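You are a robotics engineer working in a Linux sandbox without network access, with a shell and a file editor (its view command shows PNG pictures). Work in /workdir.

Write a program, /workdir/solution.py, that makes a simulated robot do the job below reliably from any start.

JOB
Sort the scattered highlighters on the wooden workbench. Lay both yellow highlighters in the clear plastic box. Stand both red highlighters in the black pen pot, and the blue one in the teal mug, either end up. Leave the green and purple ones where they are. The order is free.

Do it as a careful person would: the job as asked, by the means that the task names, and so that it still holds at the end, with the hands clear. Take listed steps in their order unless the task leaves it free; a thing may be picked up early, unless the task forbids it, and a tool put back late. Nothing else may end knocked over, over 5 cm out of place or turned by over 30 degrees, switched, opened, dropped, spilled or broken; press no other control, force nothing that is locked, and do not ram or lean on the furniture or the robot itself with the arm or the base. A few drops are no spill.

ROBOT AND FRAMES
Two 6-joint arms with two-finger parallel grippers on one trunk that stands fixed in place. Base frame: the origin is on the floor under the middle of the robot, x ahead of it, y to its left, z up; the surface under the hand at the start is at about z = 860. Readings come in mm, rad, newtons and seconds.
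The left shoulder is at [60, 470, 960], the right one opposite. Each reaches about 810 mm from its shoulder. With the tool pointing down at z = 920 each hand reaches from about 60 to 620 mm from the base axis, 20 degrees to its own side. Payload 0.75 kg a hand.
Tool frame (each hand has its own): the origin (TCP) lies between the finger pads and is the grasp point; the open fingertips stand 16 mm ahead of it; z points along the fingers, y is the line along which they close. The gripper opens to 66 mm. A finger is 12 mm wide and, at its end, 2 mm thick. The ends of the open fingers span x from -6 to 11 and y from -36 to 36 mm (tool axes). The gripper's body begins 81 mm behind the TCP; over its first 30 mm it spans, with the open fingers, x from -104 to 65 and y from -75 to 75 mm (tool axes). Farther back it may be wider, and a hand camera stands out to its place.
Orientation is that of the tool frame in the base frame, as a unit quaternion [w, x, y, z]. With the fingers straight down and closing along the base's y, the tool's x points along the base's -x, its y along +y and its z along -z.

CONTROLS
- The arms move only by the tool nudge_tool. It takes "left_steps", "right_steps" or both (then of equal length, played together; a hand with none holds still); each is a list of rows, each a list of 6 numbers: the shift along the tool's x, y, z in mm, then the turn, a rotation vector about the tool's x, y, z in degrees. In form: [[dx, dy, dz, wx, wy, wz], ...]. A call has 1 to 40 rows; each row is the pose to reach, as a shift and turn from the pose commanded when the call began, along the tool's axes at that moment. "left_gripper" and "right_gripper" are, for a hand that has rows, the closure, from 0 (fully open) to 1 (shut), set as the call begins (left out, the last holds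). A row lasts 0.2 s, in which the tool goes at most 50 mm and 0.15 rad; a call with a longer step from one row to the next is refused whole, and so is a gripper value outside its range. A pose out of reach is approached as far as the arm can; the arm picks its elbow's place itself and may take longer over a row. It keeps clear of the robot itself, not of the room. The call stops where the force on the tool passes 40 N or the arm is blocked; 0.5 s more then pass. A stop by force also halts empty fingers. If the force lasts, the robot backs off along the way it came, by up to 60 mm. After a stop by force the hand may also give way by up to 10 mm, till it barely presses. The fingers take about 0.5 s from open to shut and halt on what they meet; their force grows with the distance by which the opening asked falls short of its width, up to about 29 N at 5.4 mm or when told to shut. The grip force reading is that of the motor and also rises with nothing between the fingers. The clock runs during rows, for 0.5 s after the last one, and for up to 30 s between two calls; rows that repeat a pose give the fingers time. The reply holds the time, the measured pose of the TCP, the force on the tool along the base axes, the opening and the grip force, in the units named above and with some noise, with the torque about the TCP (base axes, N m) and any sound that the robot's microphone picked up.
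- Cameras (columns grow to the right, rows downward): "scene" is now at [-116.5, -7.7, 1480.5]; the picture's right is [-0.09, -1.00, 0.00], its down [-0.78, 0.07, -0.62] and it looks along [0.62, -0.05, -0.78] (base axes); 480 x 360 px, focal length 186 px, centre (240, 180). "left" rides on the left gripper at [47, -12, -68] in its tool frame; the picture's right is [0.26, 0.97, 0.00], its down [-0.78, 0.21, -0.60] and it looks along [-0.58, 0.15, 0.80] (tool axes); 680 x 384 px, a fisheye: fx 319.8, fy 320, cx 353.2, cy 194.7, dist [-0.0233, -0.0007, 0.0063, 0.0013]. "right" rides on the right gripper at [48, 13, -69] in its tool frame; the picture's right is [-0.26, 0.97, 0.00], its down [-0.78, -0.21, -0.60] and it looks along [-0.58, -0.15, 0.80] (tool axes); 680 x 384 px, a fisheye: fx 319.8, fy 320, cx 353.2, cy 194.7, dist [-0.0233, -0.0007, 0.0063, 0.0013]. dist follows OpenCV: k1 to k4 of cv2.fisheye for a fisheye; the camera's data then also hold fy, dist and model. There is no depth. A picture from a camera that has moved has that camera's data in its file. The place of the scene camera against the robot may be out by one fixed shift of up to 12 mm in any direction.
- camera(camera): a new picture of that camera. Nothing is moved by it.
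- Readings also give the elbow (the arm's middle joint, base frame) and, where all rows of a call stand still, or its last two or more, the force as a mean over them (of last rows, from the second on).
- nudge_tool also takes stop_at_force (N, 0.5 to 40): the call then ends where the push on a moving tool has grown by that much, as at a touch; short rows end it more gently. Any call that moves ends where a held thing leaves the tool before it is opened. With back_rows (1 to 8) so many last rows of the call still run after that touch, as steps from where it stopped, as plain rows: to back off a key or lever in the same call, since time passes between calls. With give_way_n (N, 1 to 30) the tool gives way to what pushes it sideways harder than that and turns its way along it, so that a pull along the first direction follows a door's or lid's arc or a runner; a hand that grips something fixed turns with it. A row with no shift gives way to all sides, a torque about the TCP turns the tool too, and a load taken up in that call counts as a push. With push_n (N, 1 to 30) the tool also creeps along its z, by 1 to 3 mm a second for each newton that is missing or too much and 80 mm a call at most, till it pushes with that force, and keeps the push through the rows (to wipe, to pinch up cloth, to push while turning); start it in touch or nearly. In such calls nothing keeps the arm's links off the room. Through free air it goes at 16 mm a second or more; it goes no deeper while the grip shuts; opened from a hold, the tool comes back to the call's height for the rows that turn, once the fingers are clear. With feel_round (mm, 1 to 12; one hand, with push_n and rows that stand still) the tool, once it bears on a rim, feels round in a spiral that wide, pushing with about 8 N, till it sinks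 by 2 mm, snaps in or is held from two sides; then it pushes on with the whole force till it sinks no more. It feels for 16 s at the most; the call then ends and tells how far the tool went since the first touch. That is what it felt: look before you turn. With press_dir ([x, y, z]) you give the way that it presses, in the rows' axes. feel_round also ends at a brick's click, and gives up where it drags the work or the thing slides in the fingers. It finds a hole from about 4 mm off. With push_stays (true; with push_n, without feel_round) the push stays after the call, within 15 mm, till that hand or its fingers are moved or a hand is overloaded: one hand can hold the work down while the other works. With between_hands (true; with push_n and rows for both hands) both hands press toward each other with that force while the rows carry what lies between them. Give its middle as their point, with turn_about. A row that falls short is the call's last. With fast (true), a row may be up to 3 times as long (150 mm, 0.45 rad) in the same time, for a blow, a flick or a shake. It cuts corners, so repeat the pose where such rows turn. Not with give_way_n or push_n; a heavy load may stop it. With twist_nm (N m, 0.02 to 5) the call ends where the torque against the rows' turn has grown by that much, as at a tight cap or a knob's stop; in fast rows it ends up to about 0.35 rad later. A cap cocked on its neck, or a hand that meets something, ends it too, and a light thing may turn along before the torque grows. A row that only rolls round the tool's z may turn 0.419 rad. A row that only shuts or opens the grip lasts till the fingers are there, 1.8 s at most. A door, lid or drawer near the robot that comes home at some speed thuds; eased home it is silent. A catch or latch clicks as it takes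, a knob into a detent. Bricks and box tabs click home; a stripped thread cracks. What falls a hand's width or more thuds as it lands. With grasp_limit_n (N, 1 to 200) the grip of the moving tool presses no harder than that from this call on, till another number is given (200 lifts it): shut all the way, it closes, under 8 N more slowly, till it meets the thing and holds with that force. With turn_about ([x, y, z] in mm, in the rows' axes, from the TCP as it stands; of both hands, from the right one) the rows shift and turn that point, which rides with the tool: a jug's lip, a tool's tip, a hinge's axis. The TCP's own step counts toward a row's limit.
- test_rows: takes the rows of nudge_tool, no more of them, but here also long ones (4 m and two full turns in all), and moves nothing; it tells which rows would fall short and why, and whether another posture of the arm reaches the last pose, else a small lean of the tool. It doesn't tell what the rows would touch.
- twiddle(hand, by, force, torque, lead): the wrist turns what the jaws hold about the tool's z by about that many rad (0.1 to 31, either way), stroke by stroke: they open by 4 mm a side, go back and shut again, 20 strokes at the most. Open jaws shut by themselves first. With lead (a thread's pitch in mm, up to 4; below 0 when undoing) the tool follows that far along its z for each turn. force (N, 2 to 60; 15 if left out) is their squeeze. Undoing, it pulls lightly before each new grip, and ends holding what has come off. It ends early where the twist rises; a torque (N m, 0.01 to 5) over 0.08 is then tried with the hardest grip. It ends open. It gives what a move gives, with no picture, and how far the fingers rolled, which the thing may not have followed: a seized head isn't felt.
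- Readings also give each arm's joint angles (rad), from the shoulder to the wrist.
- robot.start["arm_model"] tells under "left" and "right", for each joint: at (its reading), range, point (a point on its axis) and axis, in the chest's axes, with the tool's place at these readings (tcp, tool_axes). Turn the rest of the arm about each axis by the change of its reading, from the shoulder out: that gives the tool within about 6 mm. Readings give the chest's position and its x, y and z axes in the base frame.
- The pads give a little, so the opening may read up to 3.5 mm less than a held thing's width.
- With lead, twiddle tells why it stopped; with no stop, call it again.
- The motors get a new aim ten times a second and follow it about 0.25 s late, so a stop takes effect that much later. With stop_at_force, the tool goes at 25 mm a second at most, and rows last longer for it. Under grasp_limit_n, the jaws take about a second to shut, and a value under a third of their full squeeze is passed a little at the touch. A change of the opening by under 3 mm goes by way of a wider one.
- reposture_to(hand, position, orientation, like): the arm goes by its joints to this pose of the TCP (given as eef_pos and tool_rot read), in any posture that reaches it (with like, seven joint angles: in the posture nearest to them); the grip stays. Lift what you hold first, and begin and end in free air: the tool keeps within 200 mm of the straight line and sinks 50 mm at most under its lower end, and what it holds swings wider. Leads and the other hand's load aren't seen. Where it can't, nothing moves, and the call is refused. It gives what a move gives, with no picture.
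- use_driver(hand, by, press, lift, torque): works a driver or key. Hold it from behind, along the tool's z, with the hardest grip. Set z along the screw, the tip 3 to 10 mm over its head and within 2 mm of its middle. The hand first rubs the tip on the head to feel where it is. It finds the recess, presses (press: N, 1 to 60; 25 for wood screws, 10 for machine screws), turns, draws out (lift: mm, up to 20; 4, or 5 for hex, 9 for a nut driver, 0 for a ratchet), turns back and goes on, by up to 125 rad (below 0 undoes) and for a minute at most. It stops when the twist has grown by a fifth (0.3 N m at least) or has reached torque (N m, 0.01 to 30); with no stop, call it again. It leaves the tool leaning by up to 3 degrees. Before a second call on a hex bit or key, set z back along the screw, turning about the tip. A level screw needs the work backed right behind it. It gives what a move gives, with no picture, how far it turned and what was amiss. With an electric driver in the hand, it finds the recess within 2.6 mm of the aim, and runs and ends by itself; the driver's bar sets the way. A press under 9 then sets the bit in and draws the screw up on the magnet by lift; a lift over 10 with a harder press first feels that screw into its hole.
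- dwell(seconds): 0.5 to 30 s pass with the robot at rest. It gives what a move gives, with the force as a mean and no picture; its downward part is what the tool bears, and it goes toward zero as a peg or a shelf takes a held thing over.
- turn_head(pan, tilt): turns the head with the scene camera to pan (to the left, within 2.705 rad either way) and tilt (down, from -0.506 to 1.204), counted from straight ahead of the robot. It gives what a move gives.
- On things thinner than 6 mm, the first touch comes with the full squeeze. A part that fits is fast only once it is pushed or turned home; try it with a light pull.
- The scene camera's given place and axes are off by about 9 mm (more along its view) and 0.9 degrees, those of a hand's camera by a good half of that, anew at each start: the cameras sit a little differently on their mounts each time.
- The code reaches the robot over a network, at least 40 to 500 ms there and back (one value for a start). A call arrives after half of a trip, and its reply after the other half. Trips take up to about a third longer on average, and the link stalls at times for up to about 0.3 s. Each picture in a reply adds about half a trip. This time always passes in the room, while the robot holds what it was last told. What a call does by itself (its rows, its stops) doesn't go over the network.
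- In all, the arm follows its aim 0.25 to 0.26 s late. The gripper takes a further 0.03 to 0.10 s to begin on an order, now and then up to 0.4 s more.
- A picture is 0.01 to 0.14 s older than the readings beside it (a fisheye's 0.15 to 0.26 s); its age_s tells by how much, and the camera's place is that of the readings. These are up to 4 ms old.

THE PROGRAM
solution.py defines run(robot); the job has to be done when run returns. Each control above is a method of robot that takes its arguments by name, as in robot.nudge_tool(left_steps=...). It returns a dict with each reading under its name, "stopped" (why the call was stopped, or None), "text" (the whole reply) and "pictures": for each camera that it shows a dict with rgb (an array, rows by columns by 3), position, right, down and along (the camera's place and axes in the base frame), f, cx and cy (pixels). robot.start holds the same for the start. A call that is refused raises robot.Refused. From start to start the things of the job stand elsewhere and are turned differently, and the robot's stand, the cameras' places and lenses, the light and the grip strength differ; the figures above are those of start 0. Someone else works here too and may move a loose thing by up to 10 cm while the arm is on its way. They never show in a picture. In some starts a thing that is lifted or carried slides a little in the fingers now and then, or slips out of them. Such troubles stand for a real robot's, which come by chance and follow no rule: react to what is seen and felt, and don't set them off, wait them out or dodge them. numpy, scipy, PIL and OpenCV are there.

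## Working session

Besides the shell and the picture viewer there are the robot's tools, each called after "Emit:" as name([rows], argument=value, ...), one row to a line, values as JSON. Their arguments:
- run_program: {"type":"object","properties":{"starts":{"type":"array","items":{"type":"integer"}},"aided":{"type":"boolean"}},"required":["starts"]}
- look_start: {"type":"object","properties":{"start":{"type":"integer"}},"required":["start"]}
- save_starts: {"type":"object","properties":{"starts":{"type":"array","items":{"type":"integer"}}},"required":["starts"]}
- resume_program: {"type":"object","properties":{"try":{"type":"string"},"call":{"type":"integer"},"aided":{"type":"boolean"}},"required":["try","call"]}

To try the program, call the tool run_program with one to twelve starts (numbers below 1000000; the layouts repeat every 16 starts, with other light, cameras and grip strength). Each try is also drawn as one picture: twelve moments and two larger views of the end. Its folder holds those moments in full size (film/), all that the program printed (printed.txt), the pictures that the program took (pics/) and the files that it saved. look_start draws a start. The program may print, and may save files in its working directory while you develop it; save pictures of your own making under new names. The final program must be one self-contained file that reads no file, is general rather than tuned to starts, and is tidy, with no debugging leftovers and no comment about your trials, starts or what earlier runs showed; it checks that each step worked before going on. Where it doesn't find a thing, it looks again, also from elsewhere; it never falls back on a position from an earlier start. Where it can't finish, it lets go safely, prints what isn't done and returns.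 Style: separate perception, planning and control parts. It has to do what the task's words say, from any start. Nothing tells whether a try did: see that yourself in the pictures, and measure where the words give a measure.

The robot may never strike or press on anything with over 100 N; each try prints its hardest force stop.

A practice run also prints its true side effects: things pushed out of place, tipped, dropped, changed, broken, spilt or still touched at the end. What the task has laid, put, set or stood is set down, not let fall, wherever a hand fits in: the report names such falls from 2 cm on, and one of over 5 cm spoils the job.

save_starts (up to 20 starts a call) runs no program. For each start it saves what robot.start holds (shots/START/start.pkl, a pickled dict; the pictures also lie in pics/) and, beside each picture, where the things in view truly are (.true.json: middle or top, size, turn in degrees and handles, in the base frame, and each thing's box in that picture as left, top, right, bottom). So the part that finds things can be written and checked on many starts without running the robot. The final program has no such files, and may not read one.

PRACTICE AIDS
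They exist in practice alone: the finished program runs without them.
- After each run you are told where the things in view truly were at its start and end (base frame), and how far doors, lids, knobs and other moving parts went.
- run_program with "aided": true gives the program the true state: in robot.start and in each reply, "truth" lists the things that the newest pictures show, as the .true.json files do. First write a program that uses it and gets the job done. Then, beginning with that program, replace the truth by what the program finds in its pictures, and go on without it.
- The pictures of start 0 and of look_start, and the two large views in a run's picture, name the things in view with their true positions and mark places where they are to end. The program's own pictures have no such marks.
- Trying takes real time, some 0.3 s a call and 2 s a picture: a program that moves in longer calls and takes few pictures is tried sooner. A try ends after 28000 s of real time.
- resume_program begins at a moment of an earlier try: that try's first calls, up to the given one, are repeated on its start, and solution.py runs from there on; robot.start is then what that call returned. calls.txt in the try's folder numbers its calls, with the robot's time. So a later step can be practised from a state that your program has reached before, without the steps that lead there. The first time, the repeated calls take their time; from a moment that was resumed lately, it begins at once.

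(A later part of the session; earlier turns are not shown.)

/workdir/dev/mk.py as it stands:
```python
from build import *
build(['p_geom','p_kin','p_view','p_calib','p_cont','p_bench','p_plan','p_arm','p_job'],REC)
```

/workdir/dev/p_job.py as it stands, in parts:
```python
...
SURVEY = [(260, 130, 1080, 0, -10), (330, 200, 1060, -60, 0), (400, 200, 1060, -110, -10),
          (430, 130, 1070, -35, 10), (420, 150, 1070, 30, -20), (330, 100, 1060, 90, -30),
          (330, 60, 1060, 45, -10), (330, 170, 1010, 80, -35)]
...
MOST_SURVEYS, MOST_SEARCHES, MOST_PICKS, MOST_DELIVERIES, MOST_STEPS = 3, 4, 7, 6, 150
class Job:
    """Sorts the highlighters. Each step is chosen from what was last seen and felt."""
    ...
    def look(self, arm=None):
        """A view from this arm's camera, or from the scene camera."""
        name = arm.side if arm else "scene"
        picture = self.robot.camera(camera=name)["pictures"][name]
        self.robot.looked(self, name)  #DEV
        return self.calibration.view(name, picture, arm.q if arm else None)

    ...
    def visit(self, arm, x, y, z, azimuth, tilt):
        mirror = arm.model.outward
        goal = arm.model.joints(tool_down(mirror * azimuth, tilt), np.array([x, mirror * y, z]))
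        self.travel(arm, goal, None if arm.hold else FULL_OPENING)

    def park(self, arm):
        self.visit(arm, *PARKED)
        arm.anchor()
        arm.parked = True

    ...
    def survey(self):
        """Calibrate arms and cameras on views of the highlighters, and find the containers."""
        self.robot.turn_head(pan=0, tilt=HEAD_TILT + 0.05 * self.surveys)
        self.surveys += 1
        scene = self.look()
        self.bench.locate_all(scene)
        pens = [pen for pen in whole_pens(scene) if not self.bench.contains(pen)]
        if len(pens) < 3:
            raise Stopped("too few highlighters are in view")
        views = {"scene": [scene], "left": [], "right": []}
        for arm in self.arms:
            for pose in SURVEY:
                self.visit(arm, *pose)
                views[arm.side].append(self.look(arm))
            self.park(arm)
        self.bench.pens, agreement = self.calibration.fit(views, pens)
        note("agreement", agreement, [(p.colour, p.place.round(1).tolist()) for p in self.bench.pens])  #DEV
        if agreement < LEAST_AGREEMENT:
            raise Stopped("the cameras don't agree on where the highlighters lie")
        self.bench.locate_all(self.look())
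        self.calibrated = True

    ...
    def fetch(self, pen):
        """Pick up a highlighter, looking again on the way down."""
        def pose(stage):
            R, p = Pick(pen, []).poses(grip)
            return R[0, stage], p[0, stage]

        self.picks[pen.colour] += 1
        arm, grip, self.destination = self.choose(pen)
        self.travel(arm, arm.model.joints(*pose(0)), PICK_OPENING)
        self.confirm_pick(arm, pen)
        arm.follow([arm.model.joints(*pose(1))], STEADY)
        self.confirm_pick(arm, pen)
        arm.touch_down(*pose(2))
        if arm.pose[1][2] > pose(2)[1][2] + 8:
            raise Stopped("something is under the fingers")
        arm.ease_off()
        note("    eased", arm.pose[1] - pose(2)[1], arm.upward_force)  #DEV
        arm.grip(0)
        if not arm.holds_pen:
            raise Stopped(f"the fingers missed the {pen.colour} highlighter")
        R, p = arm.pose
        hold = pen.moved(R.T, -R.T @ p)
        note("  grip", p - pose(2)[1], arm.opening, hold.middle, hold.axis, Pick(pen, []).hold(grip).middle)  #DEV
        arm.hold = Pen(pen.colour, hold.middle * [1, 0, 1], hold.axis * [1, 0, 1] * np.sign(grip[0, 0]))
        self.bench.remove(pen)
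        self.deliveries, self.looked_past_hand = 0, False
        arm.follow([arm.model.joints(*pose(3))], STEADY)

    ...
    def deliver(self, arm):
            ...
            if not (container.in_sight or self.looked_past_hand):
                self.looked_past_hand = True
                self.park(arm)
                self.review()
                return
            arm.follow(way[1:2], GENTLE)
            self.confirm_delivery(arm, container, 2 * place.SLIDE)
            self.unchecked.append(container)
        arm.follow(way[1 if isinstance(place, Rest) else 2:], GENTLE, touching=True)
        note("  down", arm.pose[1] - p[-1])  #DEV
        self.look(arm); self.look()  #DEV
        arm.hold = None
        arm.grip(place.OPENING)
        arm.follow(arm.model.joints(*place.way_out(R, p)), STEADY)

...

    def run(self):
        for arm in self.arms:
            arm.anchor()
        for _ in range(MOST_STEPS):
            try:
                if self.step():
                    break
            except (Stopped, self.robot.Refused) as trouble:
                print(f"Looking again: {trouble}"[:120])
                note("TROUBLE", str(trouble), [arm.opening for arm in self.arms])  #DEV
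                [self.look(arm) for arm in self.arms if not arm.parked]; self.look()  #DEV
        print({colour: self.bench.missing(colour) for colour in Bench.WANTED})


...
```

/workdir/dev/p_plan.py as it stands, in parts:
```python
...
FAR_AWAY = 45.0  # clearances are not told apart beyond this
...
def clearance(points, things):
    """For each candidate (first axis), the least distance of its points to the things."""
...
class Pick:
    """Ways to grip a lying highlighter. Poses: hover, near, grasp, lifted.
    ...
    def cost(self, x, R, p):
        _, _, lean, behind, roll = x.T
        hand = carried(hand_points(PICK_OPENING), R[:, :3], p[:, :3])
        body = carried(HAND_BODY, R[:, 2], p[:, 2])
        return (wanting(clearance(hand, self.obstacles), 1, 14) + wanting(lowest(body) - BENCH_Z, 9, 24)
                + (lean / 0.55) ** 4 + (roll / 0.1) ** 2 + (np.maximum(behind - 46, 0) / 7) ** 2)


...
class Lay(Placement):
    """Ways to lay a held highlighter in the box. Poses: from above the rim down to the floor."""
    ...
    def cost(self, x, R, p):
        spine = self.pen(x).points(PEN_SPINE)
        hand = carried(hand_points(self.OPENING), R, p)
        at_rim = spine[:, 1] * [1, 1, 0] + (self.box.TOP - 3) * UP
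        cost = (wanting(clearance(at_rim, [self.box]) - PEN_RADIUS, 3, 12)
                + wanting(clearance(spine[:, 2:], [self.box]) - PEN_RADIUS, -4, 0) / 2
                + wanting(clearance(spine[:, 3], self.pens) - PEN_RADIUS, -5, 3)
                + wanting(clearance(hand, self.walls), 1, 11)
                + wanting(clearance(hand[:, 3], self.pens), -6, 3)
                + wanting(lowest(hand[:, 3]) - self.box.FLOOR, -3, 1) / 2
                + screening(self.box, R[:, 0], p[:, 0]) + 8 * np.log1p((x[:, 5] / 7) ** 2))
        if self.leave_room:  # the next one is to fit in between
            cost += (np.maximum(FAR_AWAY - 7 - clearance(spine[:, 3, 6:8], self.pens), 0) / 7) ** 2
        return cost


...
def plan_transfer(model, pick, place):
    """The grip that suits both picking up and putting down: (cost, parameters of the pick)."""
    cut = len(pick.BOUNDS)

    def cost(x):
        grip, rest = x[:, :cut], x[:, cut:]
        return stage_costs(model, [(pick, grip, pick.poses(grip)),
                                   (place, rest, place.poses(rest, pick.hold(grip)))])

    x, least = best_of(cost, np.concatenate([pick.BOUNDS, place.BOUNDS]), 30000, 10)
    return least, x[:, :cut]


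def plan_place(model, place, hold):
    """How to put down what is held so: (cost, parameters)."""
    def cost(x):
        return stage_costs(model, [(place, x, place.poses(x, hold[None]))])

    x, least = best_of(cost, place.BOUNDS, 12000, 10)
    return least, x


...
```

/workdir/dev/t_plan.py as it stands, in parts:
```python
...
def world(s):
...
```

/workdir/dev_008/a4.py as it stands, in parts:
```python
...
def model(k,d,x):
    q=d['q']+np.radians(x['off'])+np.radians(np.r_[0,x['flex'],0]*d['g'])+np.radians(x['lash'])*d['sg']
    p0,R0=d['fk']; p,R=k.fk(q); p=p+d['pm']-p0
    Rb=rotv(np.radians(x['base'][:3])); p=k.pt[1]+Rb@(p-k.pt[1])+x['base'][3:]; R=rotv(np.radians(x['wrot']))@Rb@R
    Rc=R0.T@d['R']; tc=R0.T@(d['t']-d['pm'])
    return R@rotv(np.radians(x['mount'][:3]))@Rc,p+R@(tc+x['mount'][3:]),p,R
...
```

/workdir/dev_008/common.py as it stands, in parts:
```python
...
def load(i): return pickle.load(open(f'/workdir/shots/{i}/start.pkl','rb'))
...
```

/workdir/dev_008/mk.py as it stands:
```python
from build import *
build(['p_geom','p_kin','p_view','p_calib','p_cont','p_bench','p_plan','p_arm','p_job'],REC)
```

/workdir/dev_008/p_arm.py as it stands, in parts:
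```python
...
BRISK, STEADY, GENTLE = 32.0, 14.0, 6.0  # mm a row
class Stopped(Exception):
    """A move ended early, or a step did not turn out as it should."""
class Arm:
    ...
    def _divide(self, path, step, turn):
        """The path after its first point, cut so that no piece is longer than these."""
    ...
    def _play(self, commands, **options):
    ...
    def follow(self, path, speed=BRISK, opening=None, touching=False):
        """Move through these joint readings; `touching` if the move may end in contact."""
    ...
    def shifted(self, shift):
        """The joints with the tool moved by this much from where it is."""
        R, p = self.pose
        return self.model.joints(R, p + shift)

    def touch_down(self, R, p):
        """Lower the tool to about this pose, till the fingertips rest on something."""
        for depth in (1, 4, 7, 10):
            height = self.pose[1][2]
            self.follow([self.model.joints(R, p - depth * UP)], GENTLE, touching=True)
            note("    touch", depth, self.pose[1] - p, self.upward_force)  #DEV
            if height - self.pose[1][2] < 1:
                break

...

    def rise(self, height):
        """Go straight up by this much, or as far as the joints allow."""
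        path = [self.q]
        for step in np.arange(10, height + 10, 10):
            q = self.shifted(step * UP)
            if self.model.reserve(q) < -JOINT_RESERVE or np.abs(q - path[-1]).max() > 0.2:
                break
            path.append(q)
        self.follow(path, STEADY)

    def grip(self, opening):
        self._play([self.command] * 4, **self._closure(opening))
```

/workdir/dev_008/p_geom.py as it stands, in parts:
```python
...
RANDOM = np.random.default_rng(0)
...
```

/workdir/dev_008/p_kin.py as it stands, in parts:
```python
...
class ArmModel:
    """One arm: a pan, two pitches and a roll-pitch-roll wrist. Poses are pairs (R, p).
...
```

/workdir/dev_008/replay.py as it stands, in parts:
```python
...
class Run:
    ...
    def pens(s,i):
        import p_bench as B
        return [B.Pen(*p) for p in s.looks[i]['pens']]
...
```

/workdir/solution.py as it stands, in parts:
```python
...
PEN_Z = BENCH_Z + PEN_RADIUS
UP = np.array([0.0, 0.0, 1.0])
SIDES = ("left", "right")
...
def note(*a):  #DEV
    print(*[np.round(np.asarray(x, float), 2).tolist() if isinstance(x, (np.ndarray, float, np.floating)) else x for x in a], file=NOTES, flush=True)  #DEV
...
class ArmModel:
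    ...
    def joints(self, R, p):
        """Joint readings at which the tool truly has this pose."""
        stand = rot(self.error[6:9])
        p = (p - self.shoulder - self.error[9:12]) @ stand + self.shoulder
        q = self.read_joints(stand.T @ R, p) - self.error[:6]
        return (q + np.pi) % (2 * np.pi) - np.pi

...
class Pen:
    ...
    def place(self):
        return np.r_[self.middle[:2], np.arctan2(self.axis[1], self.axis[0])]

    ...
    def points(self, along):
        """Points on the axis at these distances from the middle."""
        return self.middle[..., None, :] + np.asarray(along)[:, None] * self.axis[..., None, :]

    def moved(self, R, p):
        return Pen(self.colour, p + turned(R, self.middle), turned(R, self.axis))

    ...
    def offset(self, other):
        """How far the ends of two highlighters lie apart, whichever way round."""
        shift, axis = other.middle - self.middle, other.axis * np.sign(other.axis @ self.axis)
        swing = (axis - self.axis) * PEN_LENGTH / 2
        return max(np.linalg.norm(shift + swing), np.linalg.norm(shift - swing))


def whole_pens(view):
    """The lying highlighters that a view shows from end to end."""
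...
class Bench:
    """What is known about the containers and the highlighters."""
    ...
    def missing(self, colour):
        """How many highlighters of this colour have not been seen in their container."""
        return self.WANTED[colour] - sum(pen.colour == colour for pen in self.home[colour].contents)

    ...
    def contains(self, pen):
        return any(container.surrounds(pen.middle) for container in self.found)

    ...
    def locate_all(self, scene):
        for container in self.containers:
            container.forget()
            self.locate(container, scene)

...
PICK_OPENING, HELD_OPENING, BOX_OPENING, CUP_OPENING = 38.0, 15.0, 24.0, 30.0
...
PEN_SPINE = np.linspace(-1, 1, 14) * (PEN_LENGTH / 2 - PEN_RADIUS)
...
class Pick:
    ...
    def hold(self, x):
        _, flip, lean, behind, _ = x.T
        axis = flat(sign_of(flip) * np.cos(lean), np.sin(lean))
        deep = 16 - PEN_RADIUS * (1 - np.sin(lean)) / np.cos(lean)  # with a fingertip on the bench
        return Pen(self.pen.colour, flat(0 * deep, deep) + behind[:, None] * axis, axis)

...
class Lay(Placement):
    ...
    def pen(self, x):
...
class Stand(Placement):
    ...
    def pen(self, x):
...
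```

```bash
cd /workdir/dev; python - <<'E'
def sub(f,a,b):
    s=open(f).read(); assert s.count(a)==1,(f,a,s.count(a)); open(f,'w').write(s.replace(a,b))
sub('p_plan.py',"(np.maximum(FAR_AWAY - 7 - clearance(spine[:, 3, 6:8], self.pens), 0) / 7) ** 2","(np.maximum(34 - clearance(spine[:, 3], self.pens), 0) / 7) ** 2")
E
cat > t_opt.py <<'E'
from t_plan import *
import p_plan,p_geom
def de(keepn,rounds,kids,mix):
    def best_of(cost,bounds,first=6000,r=7):
        low,high=bounds.T
        x=RANDOM.uniform(low,high,(first,len(low))); costs=cost(x)
        for step in np.geomspace(0.16,0.012,rounds):
            keep=np.argsort(costs)[:keepn]
            varied=np.repeat(x[keep],kids,0)
            change=RANDOM.normal(size=varied.shape)*(RANDOM.random(varied.shape)<0.6)*step*(high-low)
            if mix==1:
                change*=RANDOM.random((len(varied),1))*1.5
            if mix==2:
                d=(RANDOM.permutation(varied)-RANDOM.permutation(varied))*0.6
                change=np.where(RANDOM.random((len(varied),1))<0.5,change,d)
            varied=np.clip(varied+change,low,high)
            if mix==3:  # each lineage on its own, fewer and fewer
                c=cost(varied).reshape(len(keep),kids); b=c.argmin(1); i=np.arange(len(keep))
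                better=c[i,b]<costs[keep]
                x=np.where(better[:,None],varied.reshape(len(keep),kids,-1)[i,b],x[keep]); costs=np.minimum(c[i,b],costs[keep])
            else:
                x,costs=np.concatenate([x[keep],varied]),np.concatenate([costs[keep],cost(varied)])
        return x[[costs.argmin()]],costs.min()
    return best_of
V={'old':p_geom.best_of,'r20':de(25,20,14,0),'var':de(25,20,14,1),'de':de(25,20,14,2),'lin':de(25,20,14,3),'k60':de(60,20,6,2),'k10':de(10,36,20,1)}
res={k:[] for k in V}; T={k:0 for k in V}
for s,k in eval(sys.argv[1]):
    st=C.load(s); M=ArmModel(st,k); Ks,pens=world(s); pen=pens[2]
    pick=Pick(pen,Ks+pens+Ks[0].contents); place=Lay(Ks[0],pick.obstacles,True)
    for n,f in V.items():
        p_plan.best_of=f
        for _ in range(2):
            t=time.time(); res[n].append(plan_transfer(M,pick,place)[0]); T[n]+=time.time()-t
for n in V: print(n.ljust(4),np.round(res[n],1),'mean %.2f t %.1f'%(np.mean(res[n]),T[n]/len(res[n])))
E
(OMP_NUM_THREADS=1 python t_opt.py "[(0,'right'),(1,'right'),(5,'left'),(7,'right')]" > /tmp/a.txt & OMP_NUM_THREADS=1 python t_opt.py "[(8,'left'),(10,'right'),(13,'right'),(15,'right')]" > /tmp/b.txt; wait); cat /tmp/a.txt /tmp/b.txt
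```

```text
old  [22.9 24.5  8.4 11.6  6.9  7.  16.8 11.6] mean 13.72 t 2.3
r20  [20.  16.2  7.5  7.5  5.1  5.5  7.3  8.5] mean 9.71 t 3.5
var  [13.1 15.3  8.   8.   5.4  5.6  8.9 15.1] mean 9.93 t 3.8
de   [12.9 17.   6.7  6.8  5.1  5.2  8.5  6.9] mean 8.65 t 3.8
lin  [17.7 15.6  8.1  8.4  5.9  5.8 10.7  9.4] mean 10.20 t 3.7
k60  [16.8 12.8  7.4  7.2  5.3  5.6  8.2 15. ] mean 9.78 t 3.7
k10  [11.8 14.3  6.8  7.3  5.2  5.8  7.2  8.5] mean 8.36 t 3.7
old  [10.7 10.3 17.  10.4 11.6 12.8  5.9  7.5] mean 10.76 t 2.3
r20  [ 8.6  7.3 17.2  7.2 10.4 10.2  3.9  4.2] mean 8.61 t 3.6
var  [ 8.   7.6  6.9  6.9 10.1  9.   3.8  4.3] mean 7.08 t 3.6
de   [7.4 8.1 7.  6.8 9.6 8.1 4.  4.3] mean 6.89 t 4.1
lin  [10.4  8.4  7.9  9.3 11.9 11.6  4.6  4.2] mean 8.52 t 3.7
k60  [ 7.2  7.6  7.6  6.8  9.6 12.1  4.1  4.2] mean 7.40 t 3.9
k10  [8.6 8.  7.4 7.6 8.9 9.7 3.8 3.8] mean 7.24 t 3.6
```

```bash
cd /workdir/dev; python - <<'E'
def sub(f,a,b):
    s=open(f).read(); assert s.count(a)==1,(f,a,s.count(a)); open(f,'w').write(s.replace(a,b))
s=open('p_geom.py').read()
a=s.index('def best_of')
s=s[:a]+'''def best_of(cost, bounds, first, rounds=10):
    """Parameters of least cost within bounds, by sampling and then varying the best samples."""
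    low, high = bounds.T
    x = RANDOM.uniform(low, high, (first, len(low)))
    costs = cost(x)
    for step in np.geomspace(0.16, 0.015, rounds):
        keep = np.argsort(costs)[:25]
        varied = np.repeat(x[keep], 14, 0)
        noise = RANDOM.normal(0, step, varied.shape) * (RANDOM.random(varied.shape) < 0.6)
        spread = RANDOM.permutation(varied) - RANDOM.permutation(varied)
        change = np.where(RANDOM.random((len(varied), 1)) < 0.5, noise * (high - low), 0.6 * spread)
        varied = np.clip(varied + change, low, high)
        x, costs = np.concatenate([x[keep], varied]), np.concatenate([costs[keep], cost(varied)])
    return x[[costs.argmin()]], costs.min()
'''
open('p_geom.py','w').write(s)
sub('p_plan.py','30000, 10)','30000, 24)')
sub('p_plan.py','12000, 10)','12000, 16)')
E
(Y=1 OMP_NUM_THREADS=1 python t_plan.py 0 1 2 3 4 5 6 7 > /tmp/a.txt & Y=1 OMP_NUM_THREADS=1 python t_plan.py 8 9 10 11 12 13 14 15 > /tmp/b.txt; wait); cat /tmp/a.txt /tmp/b.txt
```

```text
0 y r [25, 14] 12.1 [1 1] [ 0.35 31.44  0.  ] [ 0.56  1.12 36.93  0.14  0.6   4.07  0.12  0.1 ] t11.4
0 y r [15, 10] 9.9 [ 1 -1] [ 0.32 30.18  0.02] [ 0.81 -1.01 18.57  0.11  0.51  4.42  0.26  0.33] t11.1
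1 y r [9, 8] 7.0 [1 1] [ 0.16 25.51 -0.02] [ 0.76  0.01 28.74 -0.09  0.45  3.02  0.3   0.18] t11.3
1 y l [5, 7] 4.0 [-1  1] [0.47 9.16 0.01] [ 0.72 -0.97  7.92 -0.1  -0.08  1.54 -0.3  -0.2 ] t12.5
2 y r [112, 3] 2.4 [1 1] [ 0.1  15.24 -0.  ] [ 0.55 -0.06 23.34 -0.23  0.29  2.13 -0.09  0.48] t13.0
2 y r [115, 3] 2.7 [-1  1] [ 0.19 20.32 -0.  ] [ 0.3   0.01  5.23 -0.25  0.13  1.22  0.03  0.5 ] t13.2
3 y l [6, 12] 4.9 [-1  1] [  0.5  -11.07  -0.01] [ 0.51  0.   19.73 -0.23  0.2   1.88  0.05 -0.46] t11.7
3 y l [5, 15] 4.2 [-1  1] [ 0.39 11.91  0.  ] [ 0.13  0.    1.36 -0.2  -0.04  1.89  0.07 -0.25] t10.9
4 y r [25, 5] 4.5 [1 1] [ 0.26 25.2   0.01] [ 0.12  0.01 30.11 -0.05  0.27  2.2   0.3   0.21] t9.1
4 y r [12, 3] 2.8 [-1  1] [ 0.33 11.46 -0.01] [ 0.76 -0.04 10.62 -0.07  0.21  1.53  0.3   0.3 ] t11.4
5 y l [5, 7] 4.9 [-1  1] [ 0.37 28.63  0.  ] [-0.79 -0.06 22.62 -0.21 -0.34  2.77 -0.21 -0.16] t9.4
5 y l [5, 7] 5.1 [-1  1] [ 0.48 12.33  0.  ] [-0.82  0.53  4.68 -0.19 -0.19  1.56 -0.17 -0.34] t8.3
6 y r [22, 3] 3.0 [1 1] [ 0.12 17.74  0.  ] [ 0.36 -0.01 22.9  -0.23  0.29  2.2   0.05  0.5 ] t10.5
6 y r [13, 3] 3.4 [1 1] [ 0.21 17.14  0.  ] [ 0.96 -0.01  4.87 -0.25  0.19  1.34  0.12  0.5 ] t10.4
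7 y l [5, 7] 4.9 [-1 -1] [ 0.35 20.5  -0.01] [-0.26  1.99 24.5  -0.19  0.11  1.9  -0.28  0.27] t12.0
7 y r [5, 3] 3.0 [1 1] [0.43 8.19 0.01] [ 0.36 -0.05  5.94 -0.16  0.01  1.02 -0.28 -0.07] t14.2
8 y l [7, 112] 7.1 [1 1] [ 0.25 17.45 -0.01] [ 0.08 -0.4  25.9  -0.12  0.44  3.07 -0.29  0.14] t13.4
8 y l [5, 114] 5.4 [1 1] [ 0.19 19.35  0.  ] [ 0.77 -0.14  7.75 -0.13  0.42  3.29 -0.3   0.09] t10.8
9 y r [111, 3] 3.0 [1 1] [  0.42 -10.28   0.  ] [ 0.6   1.69 19.03 -0.21  0.18  1.39 -0.3  -0.04] t12.4
9 y r [113, 3] 2.6 [1 1] [ 0.25 21.9  -0.01] [ 0.52  0.42  0.48 -0.21 -0.03  1.4  -0.24 -0.06] t10.7
10 y r [19, 7] 5.7 [1 1] [  0.5  -10.65  -0.01] [ 0.98 -0.96 18.02 -0.23  0.16  1.53 -0.24 -0.1 ] t11.1
10 y r [16, 4] 4.1 [1 1] [ 0.28 30.52  0.  ] [  0.82  -0.01 -36.04  -0.15  -0.27   2.53  -0.17  -0.05] t11.2
11 y l [2, 6] 1.9 [-1  1] [ 0.28 28.1   0.  ] [-0.88  0.02 24.46 -0.23 -0.3   2.05 -0.2  -0.14] t9.7
11 y l [2, 5] 2.2 [-1  1] [ 0.37 17.37 -0.01] [-0.73  0.02  5.12 -0.18 -0.16  1.33 -0.28 -0.17] t13.1
12 y r [9, 3] 2.5 [1 1] [0.46 8.37 0.01] [-0.8  -0.   23.73 -0.21 -0.    1.01  0.3   0.5 ] t11.0
12 y r [13, 4] 3.5 [-1  1] [0.35 9.22 0.01] [-0.97  0.    3.13 -0.22  0.17  1.28  0.28  0.5 ] t10.7
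13 y r [11, 10] 10.2 [1 1] [ 0.05 21.81  0.  ] [ 0.4   0.01 15.97 -0.21  0.55  4.19  0.14  0.39] t9.9
13 y r [10, 9] 9.1 [1 1] [ 0.34 11.3   0.01] [ 0.06 -0.02 -1.3  -0.2   0.35  2.09  0.3   0.36] t8.8
14 y r [112, 3] 3.3 [1 1] [ 0.12 24.53  0.02] [ 0.62 -0.   22.7  -0.21  0.3   2.29  0.08  0.49] t9.5
14 y r [116, 4] 4.0 [-1  1] [ 0.15 21.23  0.01] [ 0.53  0.    4.86 -0.23  0.23  1.82  0.09  0.5 ] t9.0
15 y r [6, 4] 3.2 [1 1] [0.49 7.77 0.  ] [-0.78 -0.   24.46 -0.2   0.02  1.    0.08  0.5 ] t10.8
15 y r [8, 4] 4.0 [1 1] [ 0.31 12.04 -0.01] [-0.83 -0.01  3.63 -0.2   0.24  1.96 -0.04  0.49] t10.1
```

```bash
cd /workdir/dev; cat > ed.py <<'E'
def sub(f,a,b):
    s=open(f).read(); assert s.count(a)==1,(f,a,s.count(a)); open(f,'w').write(s.replace(a,b))
def between(f,a,b,new):
    s=open(f).read(); i=s.index(a); j=s.index(b,i) if b else len(s); open(f,'w').write(s[:i]+new+s[j:])
E
python - <<'E'
from ed import *
between('p_arm.py','    def touch_down','    def rise','''    def touch_down(self, path):
        """Go down through joint readings that lie close together, till something holds the tool up."""
        for q in path:
            height = self.pose[1][2]
            self.follow([q], GENTLE, touching=True)
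            note("    touch", self.pose[1] - self.model.pose(q)[1], self.pose[1][2], self.upward_force)  #DEV
            if height - self.pose[1][2] < 1:
                return self.ease_off()

    def ease_off(self):
        """Take the load off the fingertips, so that they can slide, without lifting them."""
        resting, height = self.q, self.pose[1][2]
        self.way = np.clip((self.shifted(UP) - self.q) / 0.001, -0.9, 0.9)
        self._play(self._divide([self.command, self.q - self.sag + self.FRICTION * self.way], 47, 0.14))
        note("    eased", self.pose[1][2] - height, self.upward_force)  #DEV
        if self.pose[1][2] > height + 1.5:
            self.follow([resting], GENTLE, touching=True)
            note("    back", self.pose[1][2] - height, self.upward_force)  #DEV

''')
between('p_job.py','        arm.touch_down(*pose(2))','        arm.grip(0)','''        R, p = pose(2)
        arm.touch_down([arm.model.joints(R, p - depth * UP) for depth in (1, 4, 7, 10)])
        if arm.pose[1][2] > p[2] + 8:
            raise Stopped("something is under the fingers")
''')
sub('p_job.py','''        arm.follow(way[1 if isinstance(place, Rest) else 2:], GENTLE, touching=True)
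''','''        steps = max(int((p[-2, 2] - p[-1, 2]) / 3.5), 1)
        descent = np.linspace(way[-2], way[-1], steps + 1)[-6:]
        arm.follow([way[-2], descent[0]], GENTLE)
        arm.touch_down(descent[1:])
''')
sub('p_job.py',"arm.grip(place.OPENING)","arm.grip(max(place.OPENING, arm.opening + 8))")
between('p_job.py','''        scene = self.look()
        self.bench.locate_all(scene)''','        self.bench.pens, agreement','''        before = self.look()
        self.bench.locate_all(before)
        views = {side: [] for side in SIDES}
        for arm in self.arms:
            for pose in SURVEY:
                self.visit(arm, *pose)
                views[arm.side].append(self.look(arm))
            self.park(arm)
        views["scene"] = [self.look()]
        earlier = whole_pens(before)
        pens = [pen for pen in whole_pens(views["scene"][0])
                if not self.bench.contains(pen) and any(pen.offset(old) < 10 for old in earlier)]
        note("landmarks", [(p.colour, round(min(p.offset(o) for o in earlier), 1)) for p in whole_pens(views["scene"][0])], len(earlier), len(pens))  #DEV
        if len(pens) < 3:
            raise Stopped("too few highlighters have stayed in view")
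''')
between('p_job.py','    def run(self):',None,'''    def attempt(self, action, *arguments):
        """The result of an action, or None if it did not work out."""
        try:
            return action(*arguments)
        except (Stopped, self.robot.Refused) as trouble:
            print(f"Hitch: {str(trouble).splitlines()[0]}")
            note("TROUBLE", str(trouble), [arm.opening for arm in self.arms])  #DEV
            [self.look(arm) for arm in self.arms if not arm.parked]; self.look()  #DEV

    def let_go(self, arm):
        """Set down what is still held right below the hand."""
        height = arm.hold.moved(*arm.pose).points(PEN_SPINE)[:, 2].min() - PEN_Z
        arm.touch_down([arm.shifted(-depth * UP) for depth in np.arange(4, height + 4, 4)])
        arm.hold = None
        arm.grip(CUP_OPENING)

    def report(self):
        for colour, container in self.bench.home.items():
            if self.bench.missing(colour):
                print(f"Not done: {self.bench.missing(colour)} {colour} highlighter(s) "
                      f"not seen in the {container.NAME}.")
        if not any(map(self.bench.missing, Bench.WANTED)):
            print("Done: all five highlighters have been seen in their containers.")

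    def run(self):
        for arm in self.arms:
            self.attempt(arm.anchor)
        for _ in range(MOST_STEPS):
            if self.attempt(self.step):
                break
        for arm in self.arms:
            if arm.hold and arm.holds_pen:
                self.attempt(self.let_go, arm)
            if not arm.parked:
                self.attempt(self.withdraw, arm)
        self.report()


def run(robot):
    Job(robot).run()
''')
E
python mk.py; python -c "import ast;ast.parse(open('/workdir/solution.py').read())"
```

```text
(no output)
```

Emit:
run_program(starts=[8,16,17,18,19,20,21,22])

```text
start 8: the program ran to its end; ended at 478 s after 224 calls; force stops 0; side effects: none; picture: runs/015_start8/film.png
truly, at the start (base frame, mm): highlighter middle [376.0, 84.0, 867.0], turned 5.0 degrees; plastic box middle [578.0, 40.0, 893.0], turned -172.0 degrees; highlighter middle [303.0, 74.0, 867.0], turned 5.0 degrees; highlighter middle [344.0, 274.0, 867.0], turned -5.0 degrees; pen pot middle [605.0, 308.0, 909.0], turned 132.0 degrees; highlighter middle [425.0, 264.0, 867.0], turned 5.0 degrees; highlighter middle [420.0, -76.0, 867.0], turned -10.0 degrees; mug middle [509.0, -174.0, 907.0], turned 73.0 degrees; highlighter cap middle [296.0, 129.0, 870.0], turned 5.0 degrees; highlighter cap middle [373.0, 140.0, 870.0], turned 5.0 degrees; highlighter cap middle [347.0, 330.0, 870.0], turned -5.0 degrees; highlighter cap middle [427.0, -21.0, 870.0], turned -10.0 degrees; highlighter cap middle [423.0, 320.0, 870.0], turned 5.0 degrees; highlighter cap middle [562.0, -10.0, 874.0], turned 175.0 degrees; highlighter middle [564.0, 46.0, 871.0], turned 175.0 degrees
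truly, at the end (base frame, mm): highlighter middle [602.0, 34.0, 871.0], turned -3.0 degrees; plastic box middle [572.0, 41.0, 893.0], turned -173.0 degrees; highlighter middle [575.0, 31.0, 871.0], turned -6.0 degrees; highlighter middle [594.0, 320.0, 944.0], turned 84.0 degrees; pen pot middle [605.0, 308.0, 909.0], turned 132.0 degrees; highlighter middle [612.0, 282.0, 943.0], turned -19.0 degrees; highlighter middle [507.0, -208.0, 947.0], turned -136.0 degrees; mug middle [509.0, -174.0, 907.0], turned 73.0 degrees
Done: all five highlighters have been seen in their containers.

start 16: the program ran to its end; ended at 462 s after 246 calls; force stops 0; side effects: none; picture: runs/015_start16/film.png
truly, at the start (base frame, mm): highlighter middle [426.0, -16.0, 867.0], turned 5.0 degrees; plastic box middle [588.0, -6.0, 893.0], turned -90.0 degrees; highlighter middle [353.0, -26.0, 867.0], turned 5.0 degrees; highlighter middle [394.0, 174.0, 867.0], turned -5.0 degrees; pen pot middle [579.0, 260.0, 909.0], turned 163.0 degrees; highlighter middle [475.0, 164.0, 867.0], turned 5.0 degrees; highlighter middle [470.0, -176.0, 867.0], turned -10.0 degrees; mug middle [575.0, -285.0, 907.0], turned 39.0 degrees; highlighter cap middle [346.0, 29.0, 870.0], turned 5.0 degrees; highlighter cap middle [397.0, 230.0, 870.0], turned -5.0 degrees; highlighter cap middle [423.0, 40.0, 870.0], turned 5.0 degrees; highlighter cap middle [477.0, -121.0, 870.0], turned -10.0 degrees; highlighter cap middle [473.0, 220.0, 870.0], turned 5.0 degrees; highlighter middle [581.0, -19.0, 871.0], turned -102.0 degrees
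truly, at the end (base frame, mm): highlighter middle [581.0, 19.0, 871.0], turned -84.0 degrees; plastic box middle [590.0, -8.0, 893.0], turned -88.0 degrees; highlighter middle [580.0, 4.0, 871.0], turned -88.0 degrees; highlighter middle [570.0, 271.0, 944.0], turned 59.0 degrees; pen pot middle [579.0, 260.0, 909.0], turned 163.0 degrees; highlighter middle [591.0, 237.0, 943.0], turned -8.0 degrees; highlighter middle [557.0, -310.0, 947.0], turned -171.0 degrees; mug middle [575.0, -285.0, 907.0], turned 39.0 degrees; highlighter cap middle [568.0, 273.0, 888.0], turned 59.0 degrees; highlighter cap middle [586.0, 251.0, 889.0], turned -8.0 degrees
Hitch: the yellow highlighter has slid in the fingers
Hitch: the yellow highlighter has slid in the fingers
Done: all five highlighters have been seen in their containers.

start 17: the program ran to its end; ended at 443 s after 231 calls; force stops 0; side effects: none; picture: runs/015_start17/film.png
truly, at the start (base frame, mm): highlighter middle [376.0, -16.0, 867.0], turned 5.0 degrees; plastic box middle [538.0, -6.0, 893.0], turned -90.0 degrees; highlighter middle [303.0, -26.0, 867.0], turned 5.0 degrees; highlighter middle [344.0, 174.0, 867.0], turned -5.0 degrees; pen pot middle [569.0, 132.0, 909.0], turned 132.0 degrees; highlighter middle [425.0, 164.0, 867.0], turned 5.0 degrees; highlighter middle [420.0, -176.0, 867.0], turned -10.0 degrees; mug middle [514.0, -232.0, 907.0], turned 3.0 degrees; highlighter cap middle [296.0, 29.0, 870.0], turned 5.0 degrees; highlighter cap middle [373.0, 40.0, 870.0], turned 5.0 degrees; highlighter cap middle [347.0, 230.0, 870.0], turned -5.0 degrees; highlighter cap middle [427.0, -121.0, 870.0], turned -10.0 degrees; highlighter cap middle [423.0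, 220.0, 870.0], turned 5.0 degrees; highlighter middle [531.0, -19.0, 871.0], turned -102.0 degrees; highlighter cap middle [585.0, -28.0, 874.0], turned -102.0 degrees
truly, at the end (base frame, mm): highlighter middle [530.0, 37.0, 871.0], turned -92.0 degrees; plastic box middle [537.0, -7.0, 893.0], turned -90.0 degrees; highlighter middle [530.0, 8.0, 871.0], turned -91.0 degrees; highlighter middle [562.0, 140.0, 944.0], turned 83.0 degrees; pen pot middle [569.0, 132.0, 909.0], turned 132.0 degrees; highlighter middle [573.0, 110.0, 928.0], turned -121.0 degrees; highlighter middle [503.0, -242.0, 931.0], turned -56.0 degrees; mug middle [514.0, -232.0, 907.0], turned 3.0 degrees; highlighter cap middle [501.0, -244.0, 987.0], turned -56.0 degrees
Hitch: the yellow highlighter has slid in the fingers
Done: all five highlighters have been seen in their containers.

start 18: the program ran to its end; ended at 488 s after 250 calls; force stops 0; side effects: none; picture: runs/015_start18/film.png
truly, at the start (base frame, mm): highlighter middle [376.0, -66.0, 867.0], turned 5.0 degrees; plastic box middle [556.0, -87.0, 893.0], turned -84.0 degrees; highlighter middle [303.0, -76.0, 867.0], turned 5.0 degrees; highlighter middle [344.0, 124.0, 867.0], turned -5.0 degrees; pen pot middle [523.0, 161.0, 909.0], turned -55.0 degrees; highlighter middle [425.0, 114.0, 867.0], turned 5.0 degrees; highlighter middle [420.0, -226.0, 867.0], turned -10.0 degrees; mug middle [690.0, -227.0, 907.0], turned -170.0 degrees; highlighter cap middle [347.0, 180.0, 870.0], turned -5.0 degrees; highlighter cap middle [296.0, -21.0, 870.0], turned 5.0 degrees; highlighter cap middle [373.0, -10.0, 870.0], turned 5.0 degrees; highlighter cap middle [423.0, 170.0, 870.0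], turned 5.0 degrees; highlighter cap middle [427.0, -171.0, 870.0], turned -10.0 degrees; highlighter middle [550.0, -101.0, 871.0], turned -97.0 degrees
truly, at the end (base frame, mm): highlighter middle [544.0, -55.0, 871.0], turned -85.0 degrees; plastic box middle [554.0, -95.0, 893.0], turned -85.0 degrees; highlighter middle [546.0, -80.0, 871.0], turned -100.0 degrees; highlighter middle [517.0, 173.0, 944.0], turned 27.0 degrees; pen pot middle [524.0, 160.0, 909.0], turned -55.0 degrees; highlighter middle [524.0, 138.0, 928.0], turned -140.0 degrees; highlighter middle [697.0, -245.0, 943.0], turned -142.0 degrees; mug middle [690.0, -227.0, 907.0], turned -170.0 degrees; highlighter cap middle [523.0, 128.0, 983.0], turned -140.0 degrees
Hitch: neither hand can get at the blue highlighter
Hitch: neither hand can get at the blue highlighter
Hitch: neither hand can get at the blue highlighter
Hitch: neither hand can get at the blue highlighter
Hitch: neither hand can get at the blue highlighter
Hitch: neither hand can get at the blue highlighter
Not done: 1 blue highlighter(s) not seen in the mug.

start 19: the program ran to its end; ended at 478 s after 230 calls; force stops 0; side effects: none; picture: runs/015_start19/film.png
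truly, at the start (base frame, mm): highlighter middle [376.0, -16.0, 867.0], turned 5.0 degrees; plastic box middle [557.0, 29.0, 893.0], turned -102.0 degrees; highlighter middle [303.0, -26.0, 867.0], turned 5.0 degrees; highlighter middle [344.0, 174.0, 867.0], turned -5.0 degrees; pen pot middle [603.0, 179.0, 909.0], turned 152.0 degrees; highlighter middle [425.0, 164.0, 867.0], turned 5.0 degrees; highlighter middle [420.0, -176.0, 867.0], turned -10.0 degrees; mug middle [626.0, -169.0, 907.0], turned 65.0 degrees; highlighter cap middle [296.0, 29.0, 870.0], turned 5.0 degrees; highlighter cap middle [347.0, 230.0, 870.0], turned -5.0 degrees; highlighter cap middle [373.0, 40.0, 870.0], turned 5.0 degrees; highlighter cap middle [427.0, -121.0, 870.0], turned -10.0 degrees; highlighter cap middle [423.0, 220.0, 870.0], turned 5.0 degrees; highlighter middle [547.0, 17.0, 871.0], turned -115.0 degrees; highlighter cap middle [598.0, -3.0, 874.0], turned -115.0 degrees
truly, at the end (base frame, mm): highlighter middle [565.0, 45.0, 871.0], turned 71.0 degrees; plastic box middle [553.0, 25.0, 893.0], turned -99.0 degrees; highlighter middle [558.0, -6.0, 871.0], turned 78.0 degrees; highlighter middle [603.0, 192.0, 944.0], turned 51.0 degrees; pen pot middle [603.0, 179.0, 909.0], turned 152.0 degrees; highlighter middle [608.0, 156.0, 928.0], turned -121.0 degrees; highlighter middle [623.0, -196.0, 931.0], turned -55.0 degrees; mug middle [626.0, -169.0, 907.0], turned 65.0 degrees
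Done: all five highlighters have been seen in their containers.

start 20: the program ran to its end; ended at 481 s after 232 calls; force stops 0; side effects: none; picture: runs/015_start20/film.png
truly, at the start (base frame, mm): highlighter middle [376.0, -66.0, 867.0], turned 5.0 degrees; plastic box middle [553.0, -45.0, 893.0], turned -91.0 degrees; highlighter middle [303.0, -76.0, 867.0], turned 5.0 degrees; highlighter middle [344.0, 124.0, 867.0], turned -5.0 degrees; pen pot middle [530.0, 226.0, 909.0], turned -109.0 degrees; highlighter middle [425.0, 114.0, 867.0], turned 5.0 degrees; highlighter middle [420.0, -226.0, 867.0], turned -10.0 degrees; mug middle [574.0, -370.0, 907.0], turned -164.0 degrees; highlighter cap middle [296.0, -21.0, 870.0], turned 5.0 degrees; highlighter cap middle [347.0, 180.0, 870.0], turned -5.0 degrees; highlighter cap middle [373.0, -10.0, 870.0], turned 5.0 degrees; highlighter cap middle [423.0, 170.0, 870.0], turned 5.0 degrees; highlighter cap middle [427.0, -171.0, 870.0], turned -10.0 degrees; highlighter middle [545.0, -59.0, 871.0], turned -103.0 degrees; highlighter cap middle [600.0, -68.0, 874.0], turned -103.0 degrees
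truly, at the end (base frame, mm): highlighter middle [543.0, -16.0, 871.0], turned -5.0 degrees; plastic box middle [551.0, -41.0, 893.0], turned -93.0 degrees; highlighter middle [559.0, -74.0, 871.0], turned 71.0 degrees; highlighter middle [526.0, 243.0, 928.0], turned 161.0 degrees; pen pot middle [530.0, 226.0, 909.0], turned -109.0 degrees; highlighter middle [539.0, 201.0, 943.0], turned -31.0 degrees; highlighter middle [588.0, -374.0, 931.0], turned -61.0 degrees; mug middle [574.0, -370.0, 907.0], turned -164.0 degrees; highlighter cap middle [527.0, 246.0, 984.0], turned 161.0 degrees; highlighter cap middle [586.0, -375.0, 987.0], turned -61.0 degrees; highlighter cap middle [536.0, 215.0, 889.0], turned -31.0 degrees
Hitch: the yellow highlighter has slid in the fingers
Done: all five highlighters have been seen in their containers.

start 21: the program ran to its end; ended at 475 s after 241 calls; force stops 0; side effects: none; picture: runs/015_start21/film.png
truly, at the start (base frame, mm): highlighter middle [376.0, -16.0, 867.0], turned 5.0 degrees; plastic box middle [558.0, -7.0, 893.0], turned 92.0 degrees; highlighter middle [303.0, -26.0, 867.0], turned 5.0 degrees; highlighter middle [344.0, 174.0, 867.0], turned -5.0 degrees; pen pot middle [609.0, 209.0, 909.0], turned -178.0 degrees; highlighter middle [425.0, 164.0, 867.0], turned 5.0 degrees; highlighter middle [420.0, -176.0, 867.0], turned -10.0 degrees; mug middle [635.0, -223.0, 907.0], turned 90.0 degrees; highlighter cap middle [347.0, 230.0, 870.0], turned -5.0 degrees; highlighter cap middle [423.0, 220.0, 870.0], turned 5.0 degrees; highlighter cap middle [296.0, 29.0, 870.0], turned 5.0 degrees; highlighter cap middle [373.0, 40.0, 870.0], turned 5.0 degrees; highlighter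 cap middle [427.0, -121.0, 870.0], turned -10.0 degrees; highlighter cap middle [510.0, 14.0, 874.0], turned 80.0 degrees; highlighter middle [565.0, 7.0, 871.0], turned 80.0 degrees
truly, at the end (base frame, mm): highlighter middle [569.0, -40.0, 871.0], turned 95.0 degrees; plastic box middle [559.0, -1.0, 893.0], turned 91.0 degrees; highlighter middle [565.0, -21.0, 871.0], turned -4.0 degrees; highlighter middle [591.0, 201.0, 928.0], turned 173.0 degrees; pen pot middle [609.0, 209.0, 909.0], turned -178.0 degrees; highlighter middle [630.0, 215.0, 928.0], turned -29.0 degrees; highlighter middle [637.0, -245.0, 947.0], turned -147.0 degrees; mug middle [635.0, -223.0, 907.0], turned 90.0 degrees; highlighter cap middle [591.0, 204.0, 984.0], turned 173.0 degrees
Hitch: the blue highlighter is no longer where it was
Done: all five highlighters have been seen in their containers.

start 22: the program ran to its end; ended at 559 s after 238 calls; force stops 0; side effects: none; picture: runs/015_start22/film.png
truly, at the start (base frame, mm): highlighter middle [376.0, -66.0, 867.0], turned 5.0 degrees; plastic box middle [525.0, -40.0, 893.0], turned -86.0 degrees; highlighter middle [303.0, -76.0, 867.0], turned 5.0 degrees; highlighter middle [344.0, 124.0, 867.0], turned -5.0 degrees; pen pot middle [542.0, 139.0, 909.0], turned 5.0 degrees; highlighter middle [425.0, 114.0, 867.0], turned 5.0 degrees; highlighter middle [420.0, -226.0, 867.0], turned -10.0 degrees; mug middle [536.0, -285.0, 907.0], turned 136.0 degrees; highlighter cap middle [347.0, 180.0, 870.0], turned -5.0 degrees; highlighter cap middle [427.0, -171.0, 870.0], turned -10.0 degrees; highlighter cap middle [296.0, -21.0, 870.0], turned 5.0 degrees; highlighter cap middle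 [373.0, -10.0, 870.0], turned 5.0 degrees; highlighter cap middle [423.0, 170.0, 870.0], turned 5.0 degrees; highlighter middle [518.0, -54.0, 871.0], turned -99.0 degrees; highlighter cap middle [574.0, -60.0, 874.0], turned -99.0 degrees
truly, at the end (base frame, mm): highlighter middle [514.0, -51.0, 871.0], turned 73.0 degrees; plastic box middle [526.0, -51.0, 893.0], turned -84.0 degrees; highlighter middle [533.0, -18.0, 871.0], turned 85.0 degrees; highlighter middle [540.0, 143.0, 944.0], turned 43.0 degrees; pen pot middle [542.0, 139.0, 909.0], turned 5.0 degrees; highlighter middle [546.0, 116.0, 928.0], turned -125.0 degrees; highlighter middle [544.0, -302.0, 931.0], turned -65.0 degrees; mug middle [536.0, -285.0, 907.0], turned 136.0 degrees; highlighter cap middle [542.0, -303.0, 987.0], turned -65.0 degrees; highlighter cap middle [546.0, 107.0, 983.0], turned -125.0 degrees
Hitch: the yellow highlighter has slid in the fingers
Done: all five highlighters have been seen in their containers.
```

```bash
cd /workdir/runs; grep -h landmarks 015*/notes.txt | cut -c1-260; for s in 22 18; do echo == $s; awk '/^place Lay/{p=1} p&&!/pic|pen pot|mug |patch/{print} /^contents/{p=0}' 015_start$s/notes.txt | cut -c1-210; done
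```

```text
landmarks [('red', np.float64(0.5)), ('red', np.float64(0.7)), ('yellow', np.float64(0.8)), ('yellow', np.float64(0.7)), ('blue', np.float64(0.4)), ('green', np.float64(2.1)), ('green', np.float64(0.8)), ('purple', np.float64(0.1))] 8 8
landmarks [('red', np.float64(0.3)), ('red', np.float64(1.6)), ('yellow', np.float64(0.5)), ('yellow', np.float64(0.1)), ('blue', np.float64(1.5)), ('green', np.float64(1.2)), ('green', np.float64(0.7))] 7 7
landmarks [('red', np.float64(0.4)), ('red', np.float64(0.4)), ('yellow', np.float64(1.2)), ('yellow', np.float64(0.8)), ('blue', np.float64(0.6)), ('green', np.float64(0.8)), ('green', np.float64(0.1))] 7 7
landmarks [('red', np.float64(0.5)), ('red', np.float64(0.3)), ('yellow', np.float64(0.5)), ('yellow', np.float64(0.5)), ('blue', np.float64(0.4)), ('green', np.float64(0.4))] 7 6
landmarks [('red', np.float64(0.7)), ('red', np.float64(0.4)), ('yellow', np.float64(0.6)), ('yellow', np.float64(0.6)), ('blue', np.float64(0.1)), ('green', np.float64(1.6)), ('purple', np.float64(2.2))] 7 7
landmarks [('red', np.float64(0.4)), ('red', np.float64(0.5)), ('yellow', np.float64(1.0)), ('yellow', np.float64(0.5)), ('blue', np.float64(0.2)), ('green', np.float64(0.5)), ('green', np.float64(0.8)), ('purple', np.float64(0.8))] 8 8
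landmarks [('red', np.float64(0.7)), ('red', np.float64(0.2)), ('yellow', np.float64(0.4)), ('yellow', np.float64(0.1)), ('blue', np.float64(0.2)), ('green', np.float64(0.0)), ('green', np.float64(1.3))] 7 7
landmarks [('red', np.float64(0.3)), ('red', np.float64(0.1)), ('yellow', np.float64(0.2)), ('yellow', np.float64(0.2)), ('blue', np.float64(0.4)), ('green', np.float64(0.4)), ('green', np.float64(0.0))] 7 7
== 22
place Lay 1.6 [[0.95, -0.0, 24.59, -0.19, 0.31, 1.03, -0.03, 0.5]]
    plastic box True 0.4 0.4 1.0 0.69
  held 11.6 0.67 [1.93, 0.0, -1.69] [0.0, 0.0, -0.01] 3.26
  sight True
    plastic box True 0.34 0.34 1.0 0.69
  held 11.6 0.6 [-1.91, 0.0, -4.61] [0.0, 0.0, -0.01] 5.59
    touch [-0.04, -1.02, -0.76] 898.04 -1.4
    touch [-0.41, -1.0, -1.09] 893.91 -2.9
    touch [-0.3, -0.63, -1.44] 889.81 0.5
    touch [-0.53, 0.25, -1.99] 885.55 -1.3
    touch [-1.11, -0.11, -0.05] 883.85 -1.8
  down [-1.11, -0.11, -0.05]
    plastic box False 0.64 0.66 6.9 0.69
    MOVED plastic box [520.0, -46.5, 0.09]
contents plastic box [('purple', [521.0, -60.0, 874.0], [-0.99, 0.1, 0.0])]
place Lay 4.02 [[0.89, -0.01, 0.61, -0.21, 0.28, 1.01, -0.14, 0.5]]
    plastic box True 0.42 0.42 1.0 0.69
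  held 15.1 0.35 [-6.85, 0.0, 5.73] [-0.0, 0.0, -0.02] 9.98
TROUBLE the yellow highlighter has slid in the fingers [65.8, 15.1]
place Lay 4.12 [[0.38, 0.1, 29.64, -0.22, 0.4, 2.02, -0.13, 0.44]]
    plastic box True 0.41 0.41 1.0 0.69
  held 15.1 0.35 [-0.66, 0.0, -2.41] [-0.0, 0.0, -0.03] 4.9
  sight True
    plastic box True 0.38 0.38 1.0 0.69
  held 15.1 0.27 [-2.54, 0.0, -0.86] [-0.0, 0.0, -0.03] 4.06
    touch [0.91, 0.42, -0.26] 902.9 -2.9
    touch [0.33, -0.24, -0.38] 899.07 -2.5
    touch [0.24, 0.15, 0.48] 896.23 -2.7
    touch [0.28, 0.93, -0.68] 891.37 -3.1
    touch [0.16, 1.55, 1.73] 890.09 3.8
  down [0.16, 1.55, 1.73]
    plastic box False 0.52 0.65 8.69 0.69
    MOVED plastic box [523.5, -53.0, 0.1]
contents plastic box [('purple', [526.0, -67.0, 874.0], [-1.0, 0.09, 0.0]), ('yellow', [522.0, -38.0, 874.0], [-0.99, 0.11, 0.0])]
== 18
place Lay 1.35 [[0.32, -0.01, 24.83, -0.18, 0.29, 1.17, -0.12, 0.49]]
    plastic box True 0.44 0.44 1.5 0.78
  held 11.9 0.7 [-2.58, 0.0, -0.71] [-0.0, 0.0, 0.01] 2.82
  sight True
    plastic box True 0.4 0.4 1.5 0.78
  held 11.9 0.64 [1.48, 0.0, -1.49] [-0.0, 0.0, 0.0] 2.29
    touch [-0.97, 0.08, 0.19] 898.65 -2.9
    touch [-0.17, 0.26, -1.27] 893.4 -1.8
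    touch [-0.49, 0.11, -0.9] 890.01 -3.0
    touch [-0.39, 0.77, 0.32] 887.52 -0.8
    touch [-0.17, 0.07, 0.1] 883.65 -3.0
  down [-0.17, 0.07, 0.1]
    plastic box False 0.71 0.76 5.59 0.78
    MOVED plastic box [561.0, -98.5, 0.09]
contents plastic box [('purple', [562.0, -113.0, 874.0], [-1.0, 0.1, 0.0])]
place Lay 1.35 [[0.41, 0.02, 9.07, -0.24, 0.24, 1.11, -0.09, 0.5]]
    plastic box True 0.44 0.44 1.31 0.78
  held 11.7 0.56 [-1.64, 0.0, 0.54] [-0.0, 0.0, 0.03] 3.19
  sight True
    plastic box True 0.42 0.42 2.31 0.78
  held 11.7 0.51 [-8.23, 0.0, -3.23] [-0.0, 0.0, 0.0] 8.89
    touch [1.04, 0.1, 0.43] 897.77 -3.3
    touch [1.38, 0.02, 0.17] 893.69 -4.2
    touch [1.05, -0.03, 0.28] 890.02 -2.9
    touch [0.42, 0.22, 0.11] 886.13 -2.9
    touch [0.0, 0.29, 1.07] 883.44 -3.2
  down [0.0, 0.29, 1.07]
    plastic box False 0.73 0.73 3.5 0.78
    in plastic box purple 0.97
    in plastic box yellow 1.0
    in plastic box yellow 1.0
contents plastic box [('purple', [562.0, -116.0, 874.0], [-0.99, 0.1, 0.0]), ('yellow', [558.0, -60.0, 874.0], [1.0, 0.05, 0.0]), ('yellow', [561.0, -88.0, 874.0], [-0.99, 0.14, 0.0])]
```

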